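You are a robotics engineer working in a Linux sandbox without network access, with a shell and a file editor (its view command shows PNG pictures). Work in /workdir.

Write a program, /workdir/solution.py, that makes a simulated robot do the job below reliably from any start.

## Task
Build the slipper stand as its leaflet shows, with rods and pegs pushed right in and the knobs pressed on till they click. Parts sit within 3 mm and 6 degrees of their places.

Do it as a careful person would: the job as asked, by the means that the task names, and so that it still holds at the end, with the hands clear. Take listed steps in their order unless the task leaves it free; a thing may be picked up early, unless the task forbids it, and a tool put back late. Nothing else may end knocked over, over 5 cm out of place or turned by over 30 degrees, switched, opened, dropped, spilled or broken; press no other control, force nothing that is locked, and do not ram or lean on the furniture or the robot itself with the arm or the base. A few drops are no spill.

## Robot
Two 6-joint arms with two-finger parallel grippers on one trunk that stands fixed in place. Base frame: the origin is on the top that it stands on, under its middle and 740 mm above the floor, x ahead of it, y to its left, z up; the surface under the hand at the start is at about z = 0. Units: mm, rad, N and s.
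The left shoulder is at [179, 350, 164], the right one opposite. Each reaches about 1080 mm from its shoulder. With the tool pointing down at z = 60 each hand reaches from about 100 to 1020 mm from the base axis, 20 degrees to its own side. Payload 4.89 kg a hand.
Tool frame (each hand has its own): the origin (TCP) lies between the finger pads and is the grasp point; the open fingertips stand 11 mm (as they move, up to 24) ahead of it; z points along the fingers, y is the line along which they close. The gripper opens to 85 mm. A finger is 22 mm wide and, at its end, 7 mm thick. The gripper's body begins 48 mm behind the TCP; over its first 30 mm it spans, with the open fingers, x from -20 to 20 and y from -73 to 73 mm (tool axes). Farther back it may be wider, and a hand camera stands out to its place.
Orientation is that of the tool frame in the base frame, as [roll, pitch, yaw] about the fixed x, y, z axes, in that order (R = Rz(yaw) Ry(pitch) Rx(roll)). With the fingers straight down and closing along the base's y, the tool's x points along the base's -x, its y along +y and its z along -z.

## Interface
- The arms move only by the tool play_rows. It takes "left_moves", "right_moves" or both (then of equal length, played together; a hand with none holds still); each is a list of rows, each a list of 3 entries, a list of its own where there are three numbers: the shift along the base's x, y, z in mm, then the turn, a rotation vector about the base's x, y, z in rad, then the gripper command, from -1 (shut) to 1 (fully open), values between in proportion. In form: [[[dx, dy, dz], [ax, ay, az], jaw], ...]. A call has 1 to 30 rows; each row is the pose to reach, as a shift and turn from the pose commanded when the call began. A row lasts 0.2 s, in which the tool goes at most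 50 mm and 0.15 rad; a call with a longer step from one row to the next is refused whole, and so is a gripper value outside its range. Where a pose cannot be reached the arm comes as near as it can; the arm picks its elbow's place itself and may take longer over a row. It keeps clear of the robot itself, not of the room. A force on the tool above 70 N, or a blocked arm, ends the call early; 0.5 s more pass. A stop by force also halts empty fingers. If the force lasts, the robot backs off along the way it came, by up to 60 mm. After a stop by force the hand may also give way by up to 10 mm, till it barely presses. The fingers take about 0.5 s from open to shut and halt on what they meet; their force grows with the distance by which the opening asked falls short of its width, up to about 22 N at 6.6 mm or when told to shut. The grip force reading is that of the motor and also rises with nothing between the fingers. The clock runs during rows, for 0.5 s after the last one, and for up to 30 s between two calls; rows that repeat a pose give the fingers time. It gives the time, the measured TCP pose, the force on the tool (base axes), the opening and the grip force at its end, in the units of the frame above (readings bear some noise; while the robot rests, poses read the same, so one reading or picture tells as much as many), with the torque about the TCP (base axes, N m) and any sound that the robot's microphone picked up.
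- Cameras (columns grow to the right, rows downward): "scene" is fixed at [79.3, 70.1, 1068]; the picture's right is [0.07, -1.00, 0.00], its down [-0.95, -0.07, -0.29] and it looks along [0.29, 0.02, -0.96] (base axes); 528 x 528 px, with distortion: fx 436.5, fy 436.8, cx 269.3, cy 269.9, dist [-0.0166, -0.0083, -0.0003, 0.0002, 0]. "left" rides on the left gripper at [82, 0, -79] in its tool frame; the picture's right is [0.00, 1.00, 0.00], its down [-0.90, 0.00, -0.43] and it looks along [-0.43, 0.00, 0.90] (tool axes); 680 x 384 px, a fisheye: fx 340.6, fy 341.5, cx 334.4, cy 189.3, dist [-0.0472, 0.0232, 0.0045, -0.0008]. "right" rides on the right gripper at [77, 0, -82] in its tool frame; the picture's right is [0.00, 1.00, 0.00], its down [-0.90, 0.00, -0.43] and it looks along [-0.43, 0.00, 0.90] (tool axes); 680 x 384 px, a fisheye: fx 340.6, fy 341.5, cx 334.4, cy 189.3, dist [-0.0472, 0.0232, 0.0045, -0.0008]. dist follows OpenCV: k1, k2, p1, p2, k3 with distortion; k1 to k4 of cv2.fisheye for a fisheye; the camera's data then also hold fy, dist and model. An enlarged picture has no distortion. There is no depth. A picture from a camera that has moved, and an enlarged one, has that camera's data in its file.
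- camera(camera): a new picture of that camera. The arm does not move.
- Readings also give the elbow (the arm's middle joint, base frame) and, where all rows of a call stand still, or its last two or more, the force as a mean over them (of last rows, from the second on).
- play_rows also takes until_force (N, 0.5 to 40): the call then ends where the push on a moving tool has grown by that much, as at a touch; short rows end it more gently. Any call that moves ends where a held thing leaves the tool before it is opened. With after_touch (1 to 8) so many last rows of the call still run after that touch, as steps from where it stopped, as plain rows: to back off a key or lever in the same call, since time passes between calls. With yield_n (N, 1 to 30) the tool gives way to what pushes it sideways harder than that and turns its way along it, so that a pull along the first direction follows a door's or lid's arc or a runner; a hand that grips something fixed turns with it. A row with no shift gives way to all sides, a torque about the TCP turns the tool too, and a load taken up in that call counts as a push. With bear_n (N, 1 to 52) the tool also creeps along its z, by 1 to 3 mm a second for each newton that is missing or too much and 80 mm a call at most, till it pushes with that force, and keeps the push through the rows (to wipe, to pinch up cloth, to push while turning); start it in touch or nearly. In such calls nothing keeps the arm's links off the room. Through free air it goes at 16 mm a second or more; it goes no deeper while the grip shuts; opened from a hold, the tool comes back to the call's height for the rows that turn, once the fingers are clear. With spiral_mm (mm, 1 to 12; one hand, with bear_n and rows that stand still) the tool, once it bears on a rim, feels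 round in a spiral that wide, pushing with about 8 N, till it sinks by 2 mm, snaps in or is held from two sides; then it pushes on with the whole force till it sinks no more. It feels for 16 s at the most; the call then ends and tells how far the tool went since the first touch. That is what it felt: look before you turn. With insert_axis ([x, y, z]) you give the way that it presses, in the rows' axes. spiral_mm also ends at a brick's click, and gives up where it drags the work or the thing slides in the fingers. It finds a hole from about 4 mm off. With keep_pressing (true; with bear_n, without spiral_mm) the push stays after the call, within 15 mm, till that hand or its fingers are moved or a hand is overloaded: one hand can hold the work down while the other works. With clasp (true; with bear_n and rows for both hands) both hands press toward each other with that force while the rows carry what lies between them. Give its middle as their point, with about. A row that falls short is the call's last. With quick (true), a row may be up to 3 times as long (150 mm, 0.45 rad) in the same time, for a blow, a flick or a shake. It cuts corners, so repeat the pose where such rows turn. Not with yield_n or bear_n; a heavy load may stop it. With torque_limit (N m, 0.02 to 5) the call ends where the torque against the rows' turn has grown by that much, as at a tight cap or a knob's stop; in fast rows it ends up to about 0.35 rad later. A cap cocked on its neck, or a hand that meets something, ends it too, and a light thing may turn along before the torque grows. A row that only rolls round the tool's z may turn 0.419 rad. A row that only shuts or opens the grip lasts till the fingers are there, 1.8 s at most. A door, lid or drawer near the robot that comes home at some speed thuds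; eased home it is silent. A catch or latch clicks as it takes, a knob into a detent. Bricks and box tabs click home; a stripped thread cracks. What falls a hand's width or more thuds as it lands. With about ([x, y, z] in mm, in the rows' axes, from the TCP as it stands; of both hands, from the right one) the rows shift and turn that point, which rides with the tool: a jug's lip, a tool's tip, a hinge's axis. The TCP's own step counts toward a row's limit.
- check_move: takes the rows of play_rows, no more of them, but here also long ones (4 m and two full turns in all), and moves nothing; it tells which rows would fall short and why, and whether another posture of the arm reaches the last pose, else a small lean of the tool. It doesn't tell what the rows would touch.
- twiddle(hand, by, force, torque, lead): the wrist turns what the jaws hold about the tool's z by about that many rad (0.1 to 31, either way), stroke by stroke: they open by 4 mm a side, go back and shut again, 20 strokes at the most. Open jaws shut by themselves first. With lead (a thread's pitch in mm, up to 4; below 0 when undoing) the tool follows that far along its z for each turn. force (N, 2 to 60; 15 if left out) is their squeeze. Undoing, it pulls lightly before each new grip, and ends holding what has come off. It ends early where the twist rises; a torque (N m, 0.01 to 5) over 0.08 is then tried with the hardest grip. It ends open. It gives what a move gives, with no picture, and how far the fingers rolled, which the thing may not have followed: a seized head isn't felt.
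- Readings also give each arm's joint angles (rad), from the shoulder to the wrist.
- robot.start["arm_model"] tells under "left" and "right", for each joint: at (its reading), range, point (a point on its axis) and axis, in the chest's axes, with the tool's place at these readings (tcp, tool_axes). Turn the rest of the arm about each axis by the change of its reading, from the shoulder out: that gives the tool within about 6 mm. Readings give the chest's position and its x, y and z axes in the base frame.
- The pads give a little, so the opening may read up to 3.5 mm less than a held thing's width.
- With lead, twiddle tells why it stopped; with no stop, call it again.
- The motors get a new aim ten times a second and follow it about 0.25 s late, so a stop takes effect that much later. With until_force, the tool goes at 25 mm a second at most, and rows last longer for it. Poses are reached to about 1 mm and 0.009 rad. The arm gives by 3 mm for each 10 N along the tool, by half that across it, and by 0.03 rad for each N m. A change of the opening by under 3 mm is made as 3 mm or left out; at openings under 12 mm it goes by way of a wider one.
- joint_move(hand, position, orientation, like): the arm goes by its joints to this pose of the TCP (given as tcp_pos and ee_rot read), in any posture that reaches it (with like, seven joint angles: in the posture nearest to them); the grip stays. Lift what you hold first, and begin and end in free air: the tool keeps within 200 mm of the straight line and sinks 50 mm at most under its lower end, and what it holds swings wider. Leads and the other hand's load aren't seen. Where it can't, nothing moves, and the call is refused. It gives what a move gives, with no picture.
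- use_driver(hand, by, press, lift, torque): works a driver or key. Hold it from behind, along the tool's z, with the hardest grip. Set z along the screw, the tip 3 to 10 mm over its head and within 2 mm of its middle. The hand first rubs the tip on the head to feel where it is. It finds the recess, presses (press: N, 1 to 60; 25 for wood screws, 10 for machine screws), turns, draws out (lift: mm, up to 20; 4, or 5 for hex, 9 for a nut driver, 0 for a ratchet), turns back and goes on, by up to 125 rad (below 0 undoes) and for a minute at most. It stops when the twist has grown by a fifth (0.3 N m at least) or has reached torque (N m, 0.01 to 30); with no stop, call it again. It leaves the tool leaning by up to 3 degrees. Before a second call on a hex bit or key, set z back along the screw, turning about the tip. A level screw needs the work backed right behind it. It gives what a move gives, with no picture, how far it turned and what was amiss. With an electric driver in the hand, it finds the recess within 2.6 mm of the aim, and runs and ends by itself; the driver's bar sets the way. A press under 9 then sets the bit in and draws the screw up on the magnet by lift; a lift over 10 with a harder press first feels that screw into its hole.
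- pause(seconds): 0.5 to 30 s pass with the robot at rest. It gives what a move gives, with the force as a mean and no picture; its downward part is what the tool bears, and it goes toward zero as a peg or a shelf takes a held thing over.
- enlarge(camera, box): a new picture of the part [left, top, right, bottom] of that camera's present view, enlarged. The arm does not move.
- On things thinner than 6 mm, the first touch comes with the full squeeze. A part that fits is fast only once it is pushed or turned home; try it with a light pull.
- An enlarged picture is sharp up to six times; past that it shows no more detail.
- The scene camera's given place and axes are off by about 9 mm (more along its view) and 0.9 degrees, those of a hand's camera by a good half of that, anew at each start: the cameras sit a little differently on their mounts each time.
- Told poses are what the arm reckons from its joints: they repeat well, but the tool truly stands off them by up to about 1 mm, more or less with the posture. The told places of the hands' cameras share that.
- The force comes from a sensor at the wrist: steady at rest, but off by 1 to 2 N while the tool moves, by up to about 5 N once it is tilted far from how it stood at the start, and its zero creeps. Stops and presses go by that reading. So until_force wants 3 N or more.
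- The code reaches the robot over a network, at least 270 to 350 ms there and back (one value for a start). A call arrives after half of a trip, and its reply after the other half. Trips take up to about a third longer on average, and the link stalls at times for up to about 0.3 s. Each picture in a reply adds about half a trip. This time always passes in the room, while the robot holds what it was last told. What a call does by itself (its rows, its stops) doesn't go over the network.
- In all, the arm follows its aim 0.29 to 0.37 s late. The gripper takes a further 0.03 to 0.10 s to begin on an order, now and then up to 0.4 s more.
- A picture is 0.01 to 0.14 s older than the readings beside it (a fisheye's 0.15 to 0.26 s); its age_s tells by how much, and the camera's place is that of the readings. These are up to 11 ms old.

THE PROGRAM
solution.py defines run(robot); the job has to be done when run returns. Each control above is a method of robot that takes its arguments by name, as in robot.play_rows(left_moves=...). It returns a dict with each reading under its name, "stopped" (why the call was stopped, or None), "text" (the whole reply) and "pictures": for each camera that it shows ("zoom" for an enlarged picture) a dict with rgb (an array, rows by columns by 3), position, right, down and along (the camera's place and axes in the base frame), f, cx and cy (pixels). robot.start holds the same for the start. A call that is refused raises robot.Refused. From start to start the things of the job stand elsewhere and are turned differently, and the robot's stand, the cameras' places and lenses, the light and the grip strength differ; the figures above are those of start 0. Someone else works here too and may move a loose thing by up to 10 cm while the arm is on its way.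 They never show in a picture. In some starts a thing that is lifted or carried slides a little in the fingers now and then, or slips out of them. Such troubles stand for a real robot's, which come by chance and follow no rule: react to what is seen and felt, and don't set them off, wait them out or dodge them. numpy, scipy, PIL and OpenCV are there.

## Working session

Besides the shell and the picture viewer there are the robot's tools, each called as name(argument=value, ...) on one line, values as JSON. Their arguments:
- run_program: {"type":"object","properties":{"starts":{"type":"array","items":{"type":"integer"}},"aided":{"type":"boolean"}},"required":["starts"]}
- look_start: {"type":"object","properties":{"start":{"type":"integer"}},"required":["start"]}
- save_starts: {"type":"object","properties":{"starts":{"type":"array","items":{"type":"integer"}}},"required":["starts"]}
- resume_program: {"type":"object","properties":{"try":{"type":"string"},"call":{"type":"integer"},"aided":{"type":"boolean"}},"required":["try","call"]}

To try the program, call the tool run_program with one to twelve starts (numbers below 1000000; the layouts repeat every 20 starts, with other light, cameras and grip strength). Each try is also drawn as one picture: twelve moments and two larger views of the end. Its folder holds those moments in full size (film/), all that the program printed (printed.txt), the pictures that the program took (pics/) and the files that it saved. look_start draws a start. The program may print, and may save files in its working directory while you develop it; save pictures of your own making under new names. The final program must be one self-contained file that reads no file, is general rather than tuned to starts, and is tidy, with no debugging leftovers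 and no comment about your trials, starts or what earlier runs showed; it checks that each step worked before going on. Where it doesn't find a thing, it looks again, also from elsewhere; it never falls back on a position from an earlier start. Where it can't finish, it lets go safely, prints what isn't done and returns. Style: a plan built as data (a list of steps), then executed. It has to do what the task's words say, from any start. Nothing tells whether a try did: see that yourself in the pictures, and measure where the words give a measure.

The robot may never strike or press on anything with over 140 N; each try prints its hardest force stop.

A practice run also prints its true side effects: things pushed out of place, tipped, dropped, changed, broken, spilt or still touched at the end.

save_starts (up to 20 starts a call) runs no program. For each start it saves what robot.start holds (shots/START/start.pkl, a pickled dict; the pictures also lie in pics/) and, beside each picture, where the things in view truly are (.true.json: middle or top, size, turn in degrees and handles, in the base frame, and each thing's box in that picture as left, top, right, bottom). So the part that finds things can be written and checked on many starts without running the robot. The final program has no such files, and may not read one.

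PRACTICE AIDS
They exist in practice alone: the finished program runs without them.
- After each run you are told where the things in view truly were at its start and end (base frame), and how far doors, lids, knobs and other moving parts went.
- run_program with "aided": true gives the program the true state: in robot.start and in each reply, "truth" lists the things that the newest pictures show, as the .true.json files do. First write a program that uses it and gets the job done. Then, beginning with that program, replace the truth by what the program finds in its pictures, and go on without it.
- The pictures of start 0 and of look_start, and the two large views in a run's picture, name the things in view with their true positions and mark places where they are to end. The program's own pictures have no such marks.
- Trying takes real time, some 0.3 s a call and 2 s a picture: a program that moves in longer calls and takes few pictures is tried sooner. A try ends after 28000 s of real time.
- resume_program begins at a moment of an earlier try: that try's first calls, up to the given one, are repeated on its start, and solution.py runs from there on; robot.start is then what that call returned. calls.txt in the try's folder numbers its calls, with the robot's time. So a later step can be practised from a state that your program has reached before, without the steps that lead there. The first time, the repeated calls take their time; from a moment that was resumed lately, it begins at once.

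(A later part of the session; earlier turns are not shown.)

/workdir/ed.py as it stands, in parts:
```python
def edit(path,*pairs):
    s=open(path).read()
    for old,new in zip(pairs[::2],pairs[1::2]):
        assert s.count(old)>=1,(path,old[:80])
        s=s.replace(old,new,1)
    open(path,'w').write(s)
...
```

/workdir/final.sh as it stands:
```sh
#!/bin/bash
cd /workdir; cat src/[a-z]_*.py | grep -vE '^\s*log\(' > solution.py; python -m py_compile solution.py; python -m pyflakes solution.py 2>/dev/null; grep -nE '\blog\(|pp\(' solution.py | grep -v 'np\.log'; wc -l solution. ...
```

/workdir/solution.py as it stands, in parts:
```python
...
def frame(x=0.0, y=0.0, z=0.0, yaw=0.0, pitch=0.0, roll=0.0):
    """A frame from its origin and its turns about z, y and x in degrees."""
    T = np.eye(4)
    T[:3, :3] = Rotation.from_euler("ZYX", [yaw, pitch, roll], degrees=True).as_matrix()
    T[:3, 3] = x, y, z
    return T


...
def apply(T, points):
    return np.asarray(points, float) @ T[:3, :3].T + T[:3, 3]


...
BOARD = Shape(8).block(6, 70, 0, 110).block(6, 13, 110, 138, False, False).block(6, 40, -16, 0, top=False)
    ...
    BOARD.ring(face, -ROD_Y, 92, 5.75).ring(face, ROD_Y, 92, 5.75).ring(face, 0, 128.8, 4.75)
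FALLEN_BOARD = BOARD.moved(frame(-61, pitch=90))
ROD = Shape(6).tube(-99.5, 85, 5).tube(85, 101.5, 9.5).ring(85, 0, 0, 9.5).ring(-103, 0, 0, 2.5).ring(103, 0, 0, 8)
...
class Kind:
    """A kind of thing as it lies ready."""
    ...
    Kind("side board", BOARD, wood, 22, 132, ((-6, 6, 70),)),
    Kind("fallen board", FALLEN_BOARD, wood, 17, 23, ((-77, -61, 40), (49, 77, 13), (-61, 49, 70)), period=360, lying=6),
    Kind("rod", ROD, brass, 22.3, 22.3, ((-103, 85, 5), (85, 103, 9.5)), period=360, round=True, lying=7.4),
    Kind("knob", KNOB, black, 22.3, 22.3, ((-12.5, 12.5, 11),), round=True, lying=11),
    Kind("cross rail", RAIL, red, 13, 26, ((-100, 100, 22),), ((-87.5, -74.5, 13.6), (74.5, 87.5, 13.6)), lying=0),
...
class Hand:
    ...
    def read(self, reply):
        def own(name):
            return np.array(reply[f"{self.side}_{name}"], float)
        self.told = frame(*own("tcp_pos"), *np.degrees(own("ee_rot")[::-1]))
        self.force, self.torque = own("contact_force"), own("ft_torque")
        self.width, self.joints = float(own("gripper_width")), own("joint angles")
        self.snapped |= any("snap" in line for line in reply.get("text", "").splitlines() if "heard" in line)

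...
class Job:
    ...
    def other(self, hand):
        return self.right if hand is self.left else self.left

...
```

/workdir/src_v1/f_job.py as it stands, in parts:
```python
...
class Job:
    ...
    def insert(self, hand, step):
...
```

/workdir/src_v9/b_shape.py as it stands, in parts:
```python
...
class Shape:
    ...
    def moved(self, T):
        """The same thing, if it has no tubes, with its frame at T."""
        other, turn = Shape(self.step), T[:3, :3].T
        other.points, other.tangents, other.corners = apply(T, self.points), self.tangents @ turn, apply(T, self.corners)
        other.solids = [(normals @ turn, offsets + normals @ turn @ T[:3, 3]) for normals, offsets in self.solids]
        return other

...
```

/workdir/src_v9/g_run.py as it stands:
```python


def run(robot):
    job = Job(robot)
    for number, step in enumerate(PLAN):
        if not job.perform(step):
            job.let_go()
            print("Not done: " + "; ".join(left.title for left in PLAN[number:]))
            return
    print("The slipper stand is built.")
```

```bash
cd /workdir; cat > /tmp/e.py <<'EOF'
import sys; sys.path.insert(0,'/workdir')
from ed import *
edit('/workdir/src/b_shape.py','''        other.points, other.tangents, other.corners = apply(T, self.points), self.tangents @ turn, apply(T, self.corners)
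''','''        other.points, other.corners = apply(T, self.points), apply(T, self.corners)
        other.tangents = self.tangents @ turn
''','"""The same thing, if it has no tubes, with its frame at T."""','"""A copy, without tubes, that is moved by T."""')
edit(P,'''    Kind("fallen board", FALLEN_BOARD, wood, 17, 23, ((-77, -61, 40), (49, 77, 13), (-61, 49, 70)), period=360, lying=6),
''','''    Kind("fallen board", FALLEN_BOARD, wood, 17, 23, ((-77, -61, 40), (49, 77, 13), (-61, 49, 70)),
         period=360, lying=6),
''','FALLEN_BOARD = BOARD.moved(frame(-61, pitch=90))','FALLEN_BOARD = BOARD.moved(frame(-61, pitch=90))    # flat, its tenon toward +x')
EOF
python /tmp/e.py; ./final.sh; awk 'length>120{print FILENAME": "FNR": "length}' solution.py; cat src/c_fit.py; tail -c 300 src/e_hand.py | cat -A | tail -8; head -c 100 src/g_run.py | cat -A
```

```text
1657 solution.py
# ---------------------------------------------------------------- pictures and pose fitting


class View:
    """A picture with its camera's frame, and the things that stand in the way."""

    def __init__(self, picture):
        self.rgb = picture["rgb"]
        self.pose = np.eye(4)
        self.pose[:3, :3] = Rotation.from_matrix(
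            np.column_stack([picture[k] for k in ("right", "down", "along")])).as_matrix()
        self.pose[:3, 3] = picture["position"]
        self.f = np.array([picture["f"], picture.get("fy", picture["f"])])
        self.centre = np.array([picture["cx"], picture["cy"]])
        self.fisheye = picture["dist"] if picture.get("model") == "fisheye" else None
        self.blockers = []
        self.tones = cv2.GaussianBlur(self.rgb.astype(np.float32), (0, 0), 1.0) + 25

    @property
    def eye(self):
        return self.pose[:3, 3]

    def project(self, points):
        p = apply(inv(self.pose), points)
        if self.fisheye is None:
            return self.centre + self.f * p[..., :2] / p[..., 2:].clip(1e-3)
        angle = np.arctan2(norm(p[..., :2], axis=-1), p[..., 2]).clip(0, 1.4)
        angle = angle * (1 + sum(k * angle ** (2 * i + 2) for i, k in enumerate(self.fisheye)))
        return self.centre + self.f * unit(p[..., :2]) * angle[..., None]

    def shows(self, points, extra=()):
        uv = self.project(points)
        seen = ((uv > 4) & (uv < np.array(self.rgb.shape[1::-1]) - 5)).all(1)
        for shape, pose in self.blockers + list(extra):
            seen &= ~shape.hides(pose, points, self.eye)
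        return seen

    def sample(self, image, uv):
        uv = uv.astype(np.float32)
        return cv2.remap(image, uv[..., 0], uv[..., 1], cv2.INTER_LINEAR, borderMode=cv2.BORDER_REPLICATE)


def size_of(change):
    """The size of a change of colour, with hue counting for more than lightness."""
    grey = change.mean(-1, keepdims=True)
    return np.sqrt(grey[..., 0] ** 2 + 2 * ((change - grey) ** 2).sum(-1))


class Edges:
    """Contrast across a thing's expected edges in one view, and how a change of pose moves them."""
    PITCH = 0.1

    def __init__(self, view, shape, pose, reach):
        points, tangents = shape.outline(apply(inv(pose), view.eye))
        world, along = apply(pose, points), tangents @ pose[:3, :3].T
        rays = unit(world - view.eye)
        seen = view.shows(world, [(shape, pose)]) & (norm(np.cross(rays, along), axis=1) > 0.25)
        self.points, self.world, along, rays = points[seen], world[seen], along[seen], rays[seen]
        self.across = unit(np.cross(rays, along))
        self.by_pose = self.lever(pose)
        self.offsets = np.arange(-round(reach / self.PITCH), round(reach / self.PITCH) + 1) * self.PITCH
        self.contrast = self.slope = np.zeros((len(self.world), len(self.offsets)))
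        if not len(self.world):
            return
        uv = view.project(self.world)
        du, dv = view.project(self.world + self.across) - uv, view.project(self.world + along) - uv
        line = uv[:, None] + self.offsets[:, None] * du[:, None]
        pixel = unit(du)[:, None]
        spans = np.linspace(-0.2, 0.2, 5) * shape.step
        ahead, behind = (sum(view.sample(view.tones, line + s * dv[:, None] + side * pixel) for s in spans)
                         for side in (1, -1))
        self.contrast = size_of(np.log(ahead / behind))
        self.slope = size_of(ahead - behind)
        self.pixel = 1 / np.median(norm(du, axis=1))

    def lever(self, pose):
        """Movement across each edge per shift and turn in the axes of this frame."""
        normal = self.across @ pose[:3, :3]
        return np.c_[normal, np.cross(apply(inv(pose), self.world), normal)]

    def support(self, blur):
        """Evidence for an edge at each offset, from 0 to 1, spread out by `blur` mm."""
        floor = np.median(self.contrast, axis=1, keepdims=True)
        c = (self.contrast - floor).clip(0)
        size = 2 * round(blur / self.PITCH / 2) + 1
        c = cv2.dilate((c / (c + 0.05)).astype(np.float32), np.ones((1, size), np.uint8))
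        return cv2.blur(c, (size, 1))

    def nearest(self, width):
        """Offset and weight of the most likely edge near each expected one."""
        c, slope = self.contrast, self.slope
        peak = np.zeros(c.shape, bool)
        peak[:, 1:-1] = (slope[:, 1:-1] >= slope[:, :-2]) & (slope[:, 1:-1] > slope[:, 2:])
        k = (peak * c * np.exp(-0.5 * (self.offsets / width) ** 2)).argmax(1)
        rows = np.arange(len(c))
        strength = (c[rows, k] * peak[rows, k] - 0.015).clip(0)
        return self.offsets[k], strength / (strength + 0.03) / (1 + (self.offsets[k] / width * 2) ** 2) ** 2


def search(edges, spread, blur):
    """The change of pose, within about three times the spread, that most edges support."""
    support = np.vstack([e.support(blur) for e in edges])
    lever = np.vstack([e.by_pose for e in edges]) / Edges.PITCH
    rows, middle = np.arange(len(support)), support.shape[1] // 2
    random = np.random.default_rng(0)
    best = np.zeros((1, 6))
    for scale, count in ((1.3, 3000), (0.4, 1500), (0.15, 800), (0.06, 500)):
        tried = np.vstack([best, best[np.arange(count) % len(best)] + random.normal(size=(count, 6)) * spread * scale])
        k = (tried @ lever.T + middle + 0.5).astype(int).clip(0, 2 * middle)
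        score = support[rows, k].mean(1) - 0.002 * ((tried / spread) ** 2).sum(1)
        best = tried[np.argsort(-score)[:25]]
    return best[0]


def fit(shape, guess, views, spread, nearby=False):
    """Pose of a thing near a guess, and the share of its visible edges that the worst view shows there.

    The spread is the doubt in the guess: mm along and degrees about the thing's own axes."""
    spread = np.r_[spread[:3], np.radians(spread[3:])]
    reach = 2.5 * np.sqrt((spread[:3] ** 2).sum() + (norm(shape.corners, axis=1).max() * spread[3:].max()) ** 2)
    pose, share = guess, 0.0
    for stage in range(2 * nearby, 7):
        span = (reach, reach / 3, 1.0)[min(stage, 2)] + 2.0
        edges = [e for e in (Edges(v, shape, pose, span) for v in views) if len(e.world)]
        if sum(len(e.world) for e in edges) < 8:
            return guess, 0.0
        if stage < 2:
            pose = pose @ twist(search(edges, spread / (1, 3)[stage], span / 12))
            continue
        width = max(0.8 if stage < 4 else 0.5, 1.5 * edges[0].pixel)
        matches = [e.nearest(width) for e in edges]
        offset, weight = np.hstack(matches)
        lever = np.vstack([e.by_pose for e in edges])
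        prior = (0.4 / spread) ** 2
        pose = pose @ twist(np.linalg.solve(lever.T * weight @ lever + np.diag(prior),
                                            lever.T * weight @ offset - prior * untwist(inv(guess) @ pose)))
        share = min(float(np.mean(w > 0.1)) for _, w in matches)
    return pose, share


def ends_show(shape, pose, view):
    """Whether a thing's edges across its x show too. One that has slid along its x still shows the others."""
    edges = Edges(view, shape, pose, 3)
    across = edges.by_pose[:, 0] ** 2
    return (edges.nearest(max(0.5, 1.5 * edges.pixel))[1] > 0.1) @ across > 0.3 * across.sum()


def best_fit(shape, guesses, views, spread):
    """As fit, from the best of several guesses."""
    return max((fit(shape, guess, views, spread) for guess in guesses), key=lambda found: found[1])


def follow(shape, pose, views, spread):
    """As fit, for a thing that has most likely stayed where it was."""
    stayed = fit(shape, pose, views, np.minimum(spread, 1.5), nearby=True)
    if stayed[1] > 0.85:
        return stayed
    moved = fit(shape, pose, views, spread)
    return moved if moved[1] > stayed[1] + 0.08 else stayed


me from which the camera sees a point `above` degrees above its axis."""$
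    T = tool(yaw=yaw, tilt=tilt)$
    angle = np.radians(CAMERA_PITCH - above)$
    sight = CAMERA_AT + distance * np.array([-np.sin(angle), 0, np.cos(angle)])$
    return shifted(T, np.array(target, float) - T[:3, :3] @ sight)$
$
$
$
$
def run(robot):$
    job = Job(robot)$
    for number, step in enumerate(PLAN):$
        if not job.p
```

```bash
cd /workdir; python - <<'EOF'
import re
s=open('solution.py').read()
print([s[:m.start()].count('\n') for m in re.finditer(r'\n{4,}',s)])
for m in re.finditer(r'\n(\n*)(# -{20,}.*)\n(\n*)',s): print(len(m[1]),len(m[3]),m[2][-40:])
EOF
python -m pycodestyle --max-line-length=120 solution.py 2>&1 | head; rm -rf src_v9; cp -r src src_v9
```

```text
[]
1 2 -------------- frames (mm, 4x4 matrices)
1 2 --------------------------------- shapes
2 2 -------------- pictures and pose fitting
2 0 -------------------------------- the kit
2 1 ------------------------------ the hands
2 1 -------------------------------- the job
python3.13: No module named pycodestyle
```

run_program(starts=[300,301,302,303,304,305,306,307,308,309,310,311])

```text
start 300: the program ran to its end; ended at 1299 s after 740 calls; force stops 0; side effects: none; picture: runs/064_start300/film.png
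truly, at the start (base frame, mm): slipper stand base middle [355.0, 124.0, 12.0], turned -25.0 degrees; heel plate middle [436.0, 367.0, 20.0], turned -93.0 degrees; cross rail middle [388.0, -201.0, 20.0], turned -93.0 degrees; slipper sign middle [460.0, -145.0, 22.0], turned -93.0 degrees; side board middle [439.0, 539.0, 86.0], turned -93.0 degrees; brass rod middle [277.0, -199.0, 22.0], turned -3.0 degrees; locking peg middle [310.0, 353.0, 22.0], turned 178.0 degrees; side board middle [436.0, 479.0, 86.0], turned -93.0 degrees; brass rod middle [322.0, -201.0, 22.0], turned -3.0 degrees; locking peg middle [454.0, -285.0, 22.0], turned -174.0 degrees; rod knob middle [319.0, 515.0, 22.0], turned -2.0 degrees; rod knob middle [316.0, 445.0, 22.0], turned -2.0 degrees; slipper stand leaflet middle [606.0, 104.0, 133.0], turned -93.0 degrees; board tray middle [399.0, 429.0, 11.0], turned -93.0 degrees; rod tray middle [369.0, -201.0, 10.0], turned -93.0 degrees
truly, at the end (base frame, mm): slipper stand base middle [400.0, 115.0, 12.0], turned -94.0 degrees; heel plate middle [401.0, 114.0, 33.0], turned -94.0 degrees; cross rail middle [399.0, 114.0, 141.0], turned -94.0 degrees; slipper sign middle [399.0, 113.0, 155.0], turned -94.0 degrees; side board middle [405.0, 195.0, 88.0], turned -94.0 degrees; brass rod middle [454.0, 108.0, 115.0], turned -4.0 degrees; locking peg middle [406.0, 204.0, 152.0], turned 176.0 degrees; side board middle [394.0, 34.0, 88.0], turned -94.0 degrees; brass rod middle [346.0, 115.0, 115.0], turned -4.0 degrees; locking peg middle [393.0, 24.0, 152.0], turned -4.0 degrees; rod knob middle [352.0, 218.0, 115.0], turned -4.0 degrees; rod knob middle [460.0, 211.0, 115.0], turned -4.0 degrees; board tray middle [399.0, 429.0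, 11.0], turned -93.0 degrees; rod tray middle [369.0, -201.0, 10.0], turned -93.0 degrees
sign: the right hand was stopped: out of reach
sign: the right hand was stopped: out of reach
sign: the right hand was stopped: out of reach
sign: the right hand was stopped: out of reach
sign: the right hand was stopped: out of reach
sign: the right hand was stopped: out of reach
sign: the right hand was stopped: out of reach
sign: the right hand was stopped: out of reach
sign: the right hand was stopped: out of reach
sign: the right hand was stopped: out of reach
last check: not in its seat: sign
last check: not in its seat: sign
The slipper stand is built.

start 301: the program ran to its end; ended at 923 s after 554 calls; force stops 0; side effects: none; picture: runs/064_start301/film.png
truly, at the start (base frame, mm): slipper stand base middle [236.0, 58.0, 12.0], turned -25.0 degrees; heel plate middle [409.0, 282.0, 20.0], turned -87.0 degrees; cross rail middle [425.0, -204.0, 19.0], turned -72.0 degrees; slipper sign middle [487.0, -224.0, 22.0], turned -87.0 degrees; side board middle [393.0, 454.0, 86.0], turned -87.0 degrees; brass rod middle [310.0, -297.0, 22.0], turned 3.0 degrees; locking peg middle [285.0, 255.0, 22.0], turned -176.0 degrees; side board middle [397.0, 394.0, 86.0], turned -87.0 degrees; brass rod middle [355.0, -294.0, 22.0], turned 3.0 degrees; locking peg middle [495.0, -364.0, 22.0], turned -169.0 degrees; rod knob middle [276.0, 417.0, 22.0], turned 4.0 degrees; rod knob middle [280.0, 348.0, 22.0], turned 4.0 degrees; slipper stand leaflet middle [605.0, 39.0, 133.0], turned -87.0 degrees; rod tray middle [402.0, -289.0, 10.0], turned -87.0 degrees; board tray middle [365.0, 340.0, 11.0], turned -87.0 degrees; blue plug middle [571.0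, -697.0, 8.0], turned -90.0 degrees
truly, at the end (base frame, mm): slipper stand base middle [394.0, 29.0, 12.0], turned -89.0 degrees; heel plate middle [393.0, 30.0, 33.0], turned -89.0 degrees; cross rail middle [395.0, 29.0, 141.0], turned -89.0 degrees; slipper sign middle [395.0, 30.0, 155.0], turned -89.0 degrees; side board middle [392.0, 110.0, 88.0], turned -88.0 degrees; brass rod middle [340.0, 25.0, 115.0], turned 2.0 degrees; locking peg middle [392.0, 120.0, 152.0], turned -177.0 degrees; side board middle [396.0, -52.0, 88.0], turned -88.0 degrees; brass rod middle [448.0, 28.0, 115.0], turned 2.0 degrees; locking peg middle [396.0, -61.0, 152.0], turned -179.0 degrees; rod knob middle [337.0, 128.0, 115.0], turned 2.0 degrees; rod knob middle [445.0, 131.0, 115.0], turned -178.0 degrees; board tray middle [365.0, 340.0, 11.0], turned -87.0 degrees; rod tray middle [402.0, -289.0, 10.0], turned -87.0 degrees
The slipper stand is built.

start 302: the program ran to its end; ended at 1009 s after 588 calls; force stops 0; side effects: none; picture: runs/064_start302/film.png
truly, at the start (base frame, mm): slipper stand base middle [200.0, 41.0, 12.0], turned 100.0 degrees; heel plate middle [459.0, 282.0, 20.0], turned -97.0 degrees; cross rail middle [371.0, -282.0, 20.0], turned -97.0 degrees; slipper sign middle [448.0, -230.0, 22.0], turned -97.0 degrees; side board middle [473.0, 453.0, 86.0], turned -97.0 degrees; brass rod middle [261.0, -272.0, 22.0], turned -7.0 degrees; locking peg middle [332.0, 276.0, 22.0], turned 174.0 degrees; side board middle [466.0, 393.0, 86.0], turned -97.0 degrees; brass rod middle [306.0, -277.0, 22.0], turned -7.0 degrees; locking peg middle [432.0, -370.0, 22.0], turned -178.0 degrees; rod knob middle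 [352.0, 438.0, 22.0], turned -6.0 degrees; rod knob middle [344.0, 368.0, 22.0], turned -6.0 degrees; board tray middle [426.0, 346.0, 11.0], turned -97.0 degrees; rod tray middle [353.0, -280.0, 10.0], turned -97.0 degrees; slipper stand leaflet middle [610.0, 8.0, 133.0], turned -97.0 degrees
truly, at the end (base frame, mm): slipper stand base middle [395.0, 29.0, 12.0], turned -95.0 degrees; heel plate middle [395.0, 29.0, 33.0], turned -95.0 degrees; cross rail middle [396.0, 29.0, 141.0], turned -95.0 degrees; slipper sign middle [397.0, 28.0, 155.0], turned -95.0 degrees; side board middle [403.0, 109.0, 88.0], turned -95.0 degrees; brass rod middle [449.0, 21.0, 115.0], turned 175.0 degrees; locking peg middle [404.0, 119.0, 152.0], turned 175.0 degrees; side board middle [388.0, -52.0, 88.0], turned -95.0 degrees; brass rod middle [342.0, 31.0, 115.0], turned -5.0 degrees; locking peg middle [388.0, -61.0, 152.0], turned 175.0 degrees; rod knob middle [351.0, 133.0, 115.0], turned -5.0 degrees; rod knob middle [458.0, 124.0, 115.0], turned -5.0 degrees; board tray middle [426.0, 346.0, 11.0], turned -97.0 degrees; rod tray middle [353.0, -280.0, 10.0], turned -97.0 degrees
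The slipper stand is built.

start 303: the program ran to its end; ended at 974 s after 563 calls; force stops 0; side effects: none; picture: runs/064_start303/film.png
truly, at the start (base frame, mm): slipper stand base middle [260.0, 59.0, 12.0], turned -166.0 degrees; heel plate middle [379.0, 336.0, 20.0], turned -88.0 degrees; cross rail middle [374.0, -235.0, 20.0], turned -88.0 degrees; slipper sign middle [443.0, -173.0, 22.0], turned -88.0 degrees; side board middle [369.0, 507.0, 86.0], turned -88.0 degrees; brass rod middle [264.0, -241.0, 22.0], turned 2.0 degrees; locking peg middle [255.0, 312.0, 22.0], turned -178.0 degrees; side board middle [371.0, 447.0, 86.0], turned -88.0 degrees; brass rod middle [309.0, -239.0, 22.0], turned 2.0 degrees; locking peg middle [447.0, -313.0, 22.0], turned -170.0 degrees; rod knob middle [251.0, 475.0, 22.0], turned 2.0 degrees; rod knob middle [253.0, 404.0, 22.0], turned 2.0 degrees; slipper stand leaflet middle [569.0, 86.0, 133.0], turned -88.0 degrees; rod tray middle [356.0, -235.0, 10.0], turned -88.0 degrees; board tray middle [337.0, 394.0, 11.0], turned -88.0 degrees; blue plug middle [521.0, -648.0, 8.0], turned -90.0 degrees
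truly, at the end (base frame, mm): slipper stand base middle [358.0, 79.0, 12.0], turned -87.0 degrees; heel plate middle [358.0, 80.0, 33.0], turned -87.0 degrees; cross rail middle [359.0, 79.0, 141.0], turned -87.0 degrees; slipper sign middle [359.0, 79.0, 155.0], turned -87.0 degrees; side board middle [354.0, 160.0, 88.0], turned -87.0 degrees; brass rod middle [305.0, 73.0, 115.0], turned 3.0 degrees; locking peg middle [354.0, 169.0, 152.0], turned 3.0 degrees; side board middle [363.0, -2.0, 88.0], turned -87.0 degrees; brass rod middle [413.0, 79.0, 115.0], turned 3.0 degrees; locking peg middle [364.0, -11.0, 152.0], turned -177.0 degrees; rod knob middle [299.0, 175.0, 115.0], turned -177.0 degrees; rod knob middle [407.0, 182.0, 115.0], turned -177.0 degrees; board tray middle [337.0, 394.0, 11.0], turned -88.0 degrees; rod tray middle [356.0, -235.0, 10.0], turned -88.0 degrees; slipper stand leaflet middle [569.0, 86.0, 133.0], turned -88.0 degrees
The slipper stand is built.

start 304: the program ran to its end; ended at 1022 s after 558 calls; force stops 0; side effects: none; picture: runs/064_start304/film.png
truly, at the start (base frame, mm): slipper stand base middle [307.0, -22.0, 12.0], turned -56.0 degrees; heel plate middle [433.0, 231.0, 20.0], turned -91.0 degrees; cross rail middle [399.0, -338.0, 20.0], turned -91.0 degrees; slipper sign middle [470.0, -280.0, 22.0], turned -91.0 degrees; side board middle [432.0, 403.0, 86.0], turned -91.0 degrees; brass rod middle [289.0, -338.0, 22.0], turned -1.0 degrees; locking peg middle [308.0, 214.0, 22.0], turned 179.0 degrees; side board middle [430.0, 343.0, 86.0], turned -91.0 degrees; brass rod middle [334.0, -339.0, 22.0], turned -1.0 degrees; locking peg middle [468.0, -420.0, 22.0], turned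 -173.0 degrees; rod knob middle [312.0, 376.0, 22.0], turned -1.0 degrees; rod knob middle [311.0, 306.0, 22.0], turned -1.0 degrees; slipper stand leaflet middle [610.0, -28.0, 133.0], turned -91.0 degrees; blue plug middle [571.0, -747.0, 8.0], turned -90.0 degrees; rod tray middle [381.0, -338.0, 10.0], turned -91.0 degrees; board tray middle [394.0, 292.0, 11.0], turned -91.0 degrees
truly, at the end (base frame, mm): slipper stand base middle [398.0, -24.0, 12.0], turned -91.0 degrees; heel plate middle [398.0, -24.0, 33.0], turned -91.0 degrees; cross rail middle [399.0, -24.0, 141.0], turned -91.0 degrees; slipper sign middle [399.0, -24.0, 155.0], turned -91.0 degrees; side board middle [399.0, 57.0, 88.0], turned -91.0 degrees; brass rod middle [453.0, -27.0, 115.0], turned 0.0 degrees; locking peg middle [400.0, 66.0, 152.0], turned 179.0 degrees; side board middle [398.0, -105.0, 88.0], turned -90.0 degrees; brass rod middle [345.0, -26.0, 115.0], turned 0.0 degrees; locking peg middle [398.0, -114.0, 152.0], turned -1.0 degrees; rod knob middle [345.0, 77.0, 115.0], turned 0.0 degrees; rod knob middle [454.0, 76.0, 115.0], turned 0.0 degrees; board tray middle [394.0, 292.0, 11.0], turned -91.0 degrees; rod tray middle [381.0, -338.0, 10.0], turned -91.0 degrees
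The slipper stand is built.

start 305: the program ran to its end; ended at 986 s after 572 calls; force stops 0; side effects: none; picture: runs/064_start305/film.png
truly, at the start (base frame, mm): slipper stand base middle [220.0, 78.0, 12.0], turned -74.0 degrees; heel plate middle [381.0, 322.0, 20.0], turned -93.0 degrees; cross rail middle [340.0, -333.0, 19.0], turned -92.0 degrees; slipper sign middle [398.0, -190.0, 22.0], turned -93.0 degrees; side board middle [387.0, 494.0, 86.0], turned -94.0 degrees; brass rod middle [214.0, -241.0, 22.0], turned -3.0 degrees; locking peg middle [255.0, 310.0, 22.0], turned 177.0 degrees; side board middle [383.0, 435.0, 86.0], turned -93.0 degrees; brass rod middle [259.0, -243.0, 22.0], turned -3.0 degrees; locking peg middle [390.0, -329.0, 22.0], turned -175.0 degrees; rod knob middle [266.0, 472.0, 22.0], turned -3.0 degrees; rod knob middle [262.0, 403.0, 22.0], turned -3.0 degrees; rod tray middle [307.0, -244.0, 10.0], turned -93.0 degrees; slipper stand leaflet middle [547.0, 57.0, 133.0], turned -93.0 degrees; board tray middle [345.0, 385.0, 11.0], turned -94.0 degrees
truly, at the end (base frame, mm): slipper stand base middle [339.0, 67.0, 12.0], turned -97.0 degrees; heel plate middle [340.0, 67.0, 33.0], turned -97.0 degrees; cross rail middle [340.0, 67.0, 141.0], turned -97.0 degrees; slipper sign middle [341.0, 68.0, 155.0], turned -97.0 degrees; side board middle [349.0, 147.0, 88.0], turned -96.0 degrees; brass rod middle [393.0, 58.0, 115.0], turned 173.0 degrees; locking peg middle [351.0, 157.0, 152.0], turned -8.0 degrees; side board middle [330.0, -14.0, 88.0], turned -97.0 degrees; brass rod middle [286.0, 70.0, 115.0], turned 173.0 degrees; locking peg middle [330.0, -22.0, 152.0], turned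 173.0 degrees; rod knob middle [298.0, 172.0, 115.0], turned 173.0 degrees; rod knob middle [406.0, 160.0, 115.0], turned 173.0 degrees; board tray middle [345.0, 385.0, 11.0], turned -93.0 degrees; rod tray middle [307.0, -244.0, 10.0], turned -93.0 degrees; slipper stand leaflet middle [547.0, 57.0, 133.0], turned -93.0 degrees
The slipper stand is built.

start 306: the program ran to its end; ended at 961 s after 569 calls; force stops 0; side effects: none; picture: runs/064_start306/film.png
truly, at the start (base frame, mm): slipper stand base middle [220.0, 102.0, 12.0], turned 12.0 degrees; heel plate middle [402.0, 344.0, 20.0], turned -92.0 degrees; cross rail middle [355.0, -225.0, 20.0], turned -92.0 degrees; slipper sign middle [427.0, -168.0, 22.0], turned -92.0 degrees; side board middle [404.0, 516.0, 86.0], turned -93.0 degrees; brass rod middle [244.0, -222.0, 22.0], turned -2.0 degrees; locking peg middle [276.0, 329.0, 22.0], turned 178.0 degrees; side board middle [401.0, 456.0, 86.0], turned -92.0 degrees; brass rod middle [289.0, -224.0, 22.0], turned -2.0 degrees; locking peg middle [421.0, -307.0, 22.0], turned -174.0 degrees; rod knob middle [284.0, 492.0, 22.0], turned -2.0 degrees; rod knob middle [281.0, 422.0, 22.0], turned -2.0 degrees; slipper stand leaflet middle [572.0, 81.0, 133.0], turned -92.0 degrees; board tray middle [364.0, 406.0, 11.0], turned -93.0 degrees; rod tray middle [337.0, -224.0, 10.0], turned -92.0 degrees
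truly, at the end (base frame, mm): slipper stand base middle [368.0, 87.0, 12.0], turned -96.0 degrees; heel plate middle [367.0, 87.0, 33.0], turned -96.0 degrees; cross rail middle [367.0, 87.0, 141.0], turned -96.0 degrees; slipper sign middle [367.0, 88.0, 155.0], turned -96.0 degrees; side board middle [375.0, 168.0, 88.0], turned -96.0 degrees; brass rod middle [421.0, 80.0, 115.0], turned -6.0 degrees; locking peg middle [376.0, 177.0, 152.0], turned -6.0 degrees; side board middle [359.0, 7.0, 88.0], turned -96.0 degrees; brass rod middle [313.0, 90.0, 115.0], turned -6.0 degrees; locking peg middle [359.0, -3.0, 152.0], turned -6.0 degrees; rod knob middle [324.0, 192.0, 115.0], turned 174.0 degrees; rod knob middle [431.0, 182.0, 115.0], turned 174.0 degrees; board tray middle [364.0, 406.0, 11.0], turned -93.0 degrees; rod tray middle [337.0, -224.0, 10.0], turned -92.0 degrees; slipper stand leaflet middle [572.0, 81.0, 133.0], turned -92.0 degrees
The slipper stand is built.

start 307: the program ran to its end; ended at 998 s after 568 calls; force stops 0; side effects: none; picture: runs/064_start307/film.png
truly, at the start (base frame, mm): slipper stand base middle [276.0, 97.0, 12.0], turned 156.0 degrees; heel plate middle [378.0, 348.0, 20.0], turned -89.0 degrees; cross rail middle [366.0, -223.0, 20.0], turned -89.0 degrees; slipper sign middle [435.0, -162.0, 22.0], turned -89.0 degrees; side board middle [370.0, 519.0, 86.0], turned -89.0 degrees; brass rod middle [256.0, -227.0, 22.0], turned 1.0 degrees; locking peg middle [253.0, 325.0, 22.0], turned -178.0 degrees; side board middle [371.0, 459.0, 86.0], turned -89.0 degrees; brass rod middle [301.0, -226.0, 22.0], turned 1.0 degrees; locking peg middle [438.0, -301.0, 22.0], turned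 -171.0 degrees; rod knob middle [251.0, 488.0, 22.0], turned 1.0 degrees; rod knob middle [253.0, 418.0, 22.0], turned 1.0 degrees; slipper stand leaflet middle [564.0, 96.0, 133.0], turned -89.0 degrees; rod tray middle [348.0, -223.0, 10.0], turned -89.0 degrees; board tray middle [337.0, 407.0, 11.0], turned -89.0 degrees
truly, at the end (base frame, mm): slipper stand base middle [358.0, 92.0, 12.0], turned -89.0 degrees; heel plate middle [359.0, 93.0, 33.0], turned -88.0 degrees; cross rail middle [358.0, 92.0, 141.0], turned -89.0 degrees; slipper sign middle [358.0, 92.0, 155.0], turned -89.0 degrees; side board middle [356.0, 173.0, 88.0], turned -88.0 degrees; brass rod middle [304.0, 88.0, 115.0], turned 2.0 degrees; locking peg middle [355.0, 182.0, 152.0], turned -178.0 degrees; side board middle [361.0, 11.0, 88.0], turned -89.0 degrees; brass rod middle [412.0, 91.0, 115.0], turned 2.0 degrees; locking peg middle [361.0, 2.0, 152.0], turned -178.0 degrees; rod knob middle [300.0, 190.0, 115.0], turned -178.0 degrees; rod knob middle [408.0, 194.0, 115.0], turned -178.0 degrees; board tray middle [337.0, 407.0, 11.0], turned -89.0 degrees; rod tray middle [348.0, -223.0, 10.0], turned -89.0 degrees; slipper stand leaflet middle [564.0, 96.0, 133.0], turned -89.0 degrees
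The slipper stand is built.

start 308: the program ran to its end; ended at 957 s after 564 calls; force stops 0; side effects: none; picture: runs/064_start308/film.png
truly, at the start (base frame, mm): slipper stand base middle [263.0, 92.0, 12.0], turned 21.0 degrees; heel plate middle [453.0, 352.0, 20.0], turned -95.0 degrees; cross rail middle [378.0, -214.0, 20.0], turned -95.0 degrees; slipper sign middle [453.0, -161.0, 22.0], turned -95.0 degrees; side board middle [464.0, 523.0, 86.0], turned -95.0 degrees; brass rod middle [268.0, -206.0, 22.0], turned -5.0 degrees; locking peg middle [327.0, 343.0, 22.0], turned 175.0 degrees; side board middle [459.0, 463.0, 86.0], turned -95.0 degrees; brass rod middle [313.0, -210.0, 22.0], turned -5.0 degrees; locking peg middle [440.0, -300.0, 22.0], turned -177.0 degrees; rod knob middle [343.0, 505.0, 22.0], turned -5.0 degrees; rod knob middle [336.0, 435.0, 22.0], turned -5.0 degrees; slipper stand leaflet middle [611.0, 81.0, 133.0], turned -95.0 degrees; rod tray middle [360.0, -212.0, 10.0], turned -95.0 degrees; board tray middle [419.0, 415.0, 11.0], turned -95.0 degrees
truly, at the end (base frame, mm): slipper stand base middle [398.0, 99.0, 12.0], turned -95.0 degrees; heel plate middle [399.0, 99.0, 33.0], turned -95.0 degrees; cross rail middle [397.0, 99.0, 141.0], turned -95.0 degrees; slipper sign middle [397.0, 100.0, 155.0], turned -95.0 degrees; side board middle [405.0, 181.0, 88.0], turned -95.0 degrees; brass rod middle [451.0, 93.0, 115.0], turned -5.0 degrees; locking peg middle [406.0, 189.0, 152.0], turned 175.0 degrees; side board middle [391.0, 19.0, 88.0], turned -95.0 degrees; brass rod middle [344.0, 101.0, 115.0], turned -5.0 degrees; locking peg middle [390.0, 10.0, 152.0], turned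 -5.0 degrees; rod knob middle [352.0, 204.0, 115.0], turned -5.0 degrees; rod knob middle [461.0, 195.0, 115.0], turned -5.0 degrees; board tray middle [419.0, 415.0, 11.0], turned -95.0 degrees; rod tray middle [360.0, -212.0, 10.0], turned -95.0 degrees
The slipper stand is built.

start 309: the program ran to its end; ended at 942 s after 594 calls; force stops 0; side effects: none; picture: runs/064_start309/film.png
truly, at the start (base frame, mm): slipper stand base middle [225.0, 122.0, 12.0], turned -42.0 degrees; heel plate middle [342.0, 364.0, 20.0], turned -91.0 degrees; cross rail middle [314.0, -206.0, 20.0], turned -91.0 degrees; slipper sign middle [384.0, -147.0, 22.0], turned -91.0 degrees; side board middle [339.0, 536.0, 86.0], turned -91.0 degrees; brass rod middle [203.0, -207.0, 22.0], turned -1.0 degrees; locking peg middle [217.0, 345.0, 22.0], turned 180.0 degrees; side board middle [339.0, 476.0, 86.0], turned -91.0 degrees; brass rod middle [248.0, -208.0, 22.0], turned -1.0 degrees; locking peg middle [383.0, -287.0, 22.0], turned -172.0 degrees; rod knob middle [220.0, 508.0, 22.0], turned 0.0 degrees; rod knob middle [219.0, 438.0, 22.0], turned 0.0 degrees; slipper stand leaflet middle [521.0, 107.0, 133.0], turned -91.0 degrees; rod tray middle [296.0, -206.0, 10.0], turned -91.0 degrees; board tray middle [303.0, 424.0, 11.0], turned -91.0 degrees
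truly, at the end (base frame, mm): slipper stand base middle [306.0, 112.0, 12.0], turned -90.0 degrees; heel plate middle [305.0, 112.0, 33.0], turned -90.0 degrees; cross rail middle [306.0, 111.0, 141.0], turned -90.0 degrees; slipper sign middle [305.0, 112.0, 155.0], turned -90.0 degrees; side board middle [306.0, 192.0, 88.0], turned -90.0 degrees; brass rod middle [360.0, 109.0, 115.0], turned -180.0 degrees; locking peg middle [306.0, 201.0, 152.0], turned -1.0 degrees; side board middle [306.0, 31.0, 88.0], turned -90.0 degrees; brass rod middle [252.0, 109.0, 115.0], turned -180.0 degrees; locking peg middle [305.0, 21.0, 152.0], turned -180.0 degrees; rod knob middle [252.0, 212.0, 115.0], turned 180.0 degrees; rod knob middle [359.0, 212.0, 115.0], turned -180.0 degrees; board tray middle [303.0, 424.0, 11.0], turned -91.0 degrees; rod tray middle [296.0, -206.0, 10.0], turned -91.0 degrees; slipper stand leaflet middle [521.0, 107.0, 133.0], turned -91.0 degrees
The slipper stand is built.

start 310: the program ran to its end; ended at 1014 s after 587 calls; force stops 0; side effects: none; picture: runs/064_start310/film.png
truly, at the start (base frame, mm): slipper stand base middle [364.0, 156.0, 12.0], turned -84.0 degrees; heel plate middle [409.0, 391.0, 20.0], turned -90.0 degrees; cross rail middle [389.0, -179.0, 20.0], turned -90.0 degrees; slipper sign middle [458.0, -118.0, 22.0], turned -90.0 degrees; side board middle [404.0, 563.0, 86.0], turned -90.0 degrees; brass rod middle [278.0, -181.0, 22.0], turned 0.0 degrees; locking peg middle [284.0, 371.0, 22.0], turned -179.0 degrees; side board middle [404.0, 503.0, 86.0], turned -90.0 degrees; brass rod middle [323.0, -181.0, 22.0], turned 0.0 degrees; locking peg middle [459.0, -258.0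, 22.0], turned -172.0 degrees; rod knob middle [285.0, 534.0, 22.0], turned 0.0 degrees; rod knob middle [285.0, 464.0, 22.0], turned 1.0 degrees; slipper stand leaflet middle [592.0, 137.0, 133.0], turned -90.0 degrees; board tray middle [369.0, 451.0, 11.0], turned -90.0 degrees; rod tray middle [370.0, -179.0, 10.0], turned -90.0 degrees
truly, at the end (base frame, mm): slipper stand base middle [381.0, 120.0, 12.0], turned -88.0 degrees; heel plate middle [381.0, 119.0, 33.0], turned -88.0 degrees; cross rail middle [380.0, 119.0, 141.0], turned -88.0 degrees; slipper sign middle [380.0, 118.0, 159.0], turned -88.0 degrees; side board middle [378.0, 201.0, 88.0], turned -88.0 degrees; brass rod middle [434.0, 118.0, 115.0], turned 2.0 degrees; locking peg middle [378.0, 209.0, 152.0], turned 2.0 degrees; side board middle [383.0, 39.0, 88.0], turned -88.0 degrees; brass rod middle [326.0, 115.0, 115.0], turned 2.0 degrees; locking peg middle [383.0, 29.0, 152.0], turned -178.0 degrees; rod knob middle [323.0, 218.0, 115.0], turned 2.0 degrees; rod knob middle [431.0, 221.0, 115.0], turned -178.0 degrees; board tray middle [369.0, 452.0, 11.0], turned -90.0 degrees; rod tray middle [370.0, -179.0, 10.0], turned -90.0 degrees; slipper stand leaflet middle [592.0, 137.0, 133.0], turned -90.0 degrees
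The slipper stand is built.

start 311: the program ran to its end; ended at 1021 s after 579 calls; force stops 0; side effects: none; picture: runs/064_start311/film.png
truly, at the start (base frame, mm): slipper stand base middle [233.0, 54.0, 12.0], turned -134.0 degrees; heel plate middle [423.0, 324.0, 20.0], turned -90.0 degrees; cross rail middle [398.0, -246.0, 20.0], turned -90.0 degrees; slipper sign middle [469.0, -186.0, 22.0], turned -90.0 degrees; side board middle [419.0, 496.0, 86.0], turned -90.0 degrees; brass rod middle [288.0, -248.0, 22.0], turned 0.0 degrees; locking peg middle [298.0, 304.0, 22.0], turned -180.0 degrees; side board middle [419.0, 436.0, 86.0], turned -90.0 degrees; brass rod middle [333.0, -248.0, 22.0], turned 0.0 degrees; locking peg middle [468.0, -326.0, 22.0], turned -172.0 degrees; rod knob middle [300.0, 467.0, 22.0], turned 0.0 degrees; rod knob middle [300.0, 397.0, 22.0], turned 0.0 degrees; slipper stand leaflet middle [604.0, 68.0, 133.0], turned -90.0 degrees; board tray middle [383.0, 384.0, 11.0], turned -90.0 degrees; rod tray middle [380.0, -246.0, 10.0], turned -90.0 degrees
truly, at the end (base frame, mm): slipper stand base middle [393.0, 67.0, 12.0], turned -89.0 degrees; heel plate middle [393.0, 68.0, 33.0], turned -88.0 degrees; cross rail middle [394.0, 67.0, 141.0], turned -89.0 degrees; slipper sign middle [394.0, 66.0, 155.0], turned -89.0 degrees; side board middle [391.0, 148.0, 88.0], turned -89.0 degrees; brass rod middle [447.0, 66.0, 115.0], turned 1.0 degrees; locking peg middle [391.0, 157.0, 152.0], turned -179.0 degrees; side board middle [396.0, -14.0, 88.0], turned -89.0 degrees; brass rod middle [340.0, 63.0, 115.0], turned 1.0 degrees; locking peg middle [396.0, -23.0, 152.0], turned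 -178.0 degrees; rod knob middle [337.0, 166.0, 115.0], turned -178.0 degrees; rod knob middle [445.0, 169.0, 115.0], turned -179.0 degrees; board tray middle [383.0, 384.0, 11.0], turned -90.0 degrees; rod tray middle [380.0, -246.0, 10.0], turned -90.0 degrees
cross rail: the right hand was stopped: stopped in row 4 (right hand): the held thing left the tool; the commanded pose is now the measured one
The slipper stand is built.
```

```bash
cd /workdir; ls runs/064_start310 runs/064_start310/pics | tail -30; tail -60 runs/064_start310/calls.txt | cut -c1-200; cat ends.py
```

```text
583_zoom.json
583_zoom.png
585_zoom.json
585_zoom.png
587_zoom.json
587_zoom.png
589_zoom.json
589_zoom.png
592_zoom.json
592_zoom.png
595_zoom.json
595_zoom.png
602_zoom.json
602_zoom.png
604_zoom.json
604_zoom.png
613_zoom.json
613_zoom.png
615_zoom.json
615_zoom.png
617_zoom.json
617_zoom.png
619_zoom.json
619_zoom.png
638_zoom.json
638_zoom.png
640_zoom.json
640_zoom.png
642_zoom.json
642_zoom.png
528 901.0 s play_rows
529 901.3 s enlarge
530 904.3 s play_rows
531 904.6 s enlarge
532 907.1 s play_rows
533 907.4 s enlarge
534 909.8 s play_rows
535 910.1 s enlarge
536 910.7 s check_move
537 914.3 s play_rows
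538 914.6 s enlarge
539 916.0 s play_rows
540 918.2 s play_rows
541 918.5 s enlarge
542 920.4 s play_rows
543 922.3 s play_rows
544 923.6 s pause
545 926.8 s play_rows
546 928.1 s pause
547 928.4 s enlarge
548 930.1 s play_rows
549 930.4 s enlarge
550 931.7 s play_rows
551 932.9 s play_rows
552 934.4 s play_rows
553 952.0 s play_rows
554 954.2 s play_rows
555 955.5 s play_rows
556 956.8 s joint_move
557 960.6 s play_rows
558 960.9 s enlarge
559 962.3 s play_rows
560 962.6 s enlarge
561 965.3 s play_rows
562 965.6 s enlarge
563 968.3 s play_rows
564 968.6 s enlarge
565 973.0 s play_rows
566 975.0 s play_rows
567 976.8 s play_rows
568 980.2 s play_rows
569 982.2 s play_rows
570 984.1 s play_rows
571 985.7 s play_rows
572 987.2 s play_rows
573 988.9 s play_rows
574 990.4 s play_rows
575 992.0 s play_rows
576 993.6 s play_rows
577 995.2 s play_rows
578 996.4 s joint_move
579 1000.5 s play_rows
580 1001.8 s joint_move
581 1005.5 s play_rows
582 1005.8 s enlarge
583 1007.2 s play_rows
584 1007.5 s enlarge
585 1010.2 s play_rows
586 1010.5 s enlarge
587 1014.0 s play_rows
import sys,glob,cv2,numpy as np
ims=[]
for d in sorted(glob.glob(f'runs/{sys.argv[1]}_start*')):
    f=sorted(glob.glob(d+'/pics/*_zoom.png'))[-1]
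    im=cv2.resize(cv2.imread(f),(340,340),interpolation=cv2.INTER_AREA); im=(255*(im/255.)**0.75).astype(np.uint8)
    cv2.putText(im,d.split('start')[1],(5,25),0,0.8,(0,255,0),2); ims.append(im)
while len(ims)%4: ims.append(ims[0]*0)
cv2.imwrite('/tmp/m.png',np.vstack([np.hstack(ims[i:i+4]) for i in range(0,len(ims),4)]))
```

```bash
cd /workdir; python - <<'EOF'
import glob,cv2,numpy as np
fs=sorted(glob.glob('runs/064_start310/pics/*_zoom.png'))[-12:]
ims=[]
for f in fs:
    im=cv2.resize(cv2.imread(f),(440,440),interpolation=cv2.INTER_AREA); im=(255*(im/255.)**0.75).astype(np.uint8)
    cv2.putText(im,f[-12:-9],(5,25),0,0.8,(0,255,0),2); ims.append(im)
cv2.imwrite('/tmp/m.png',np.vstack([np.hstack(ims[i:i+4]) for i in range(0,len(ims),4)]))
EOF
```

```text
(no output)
```

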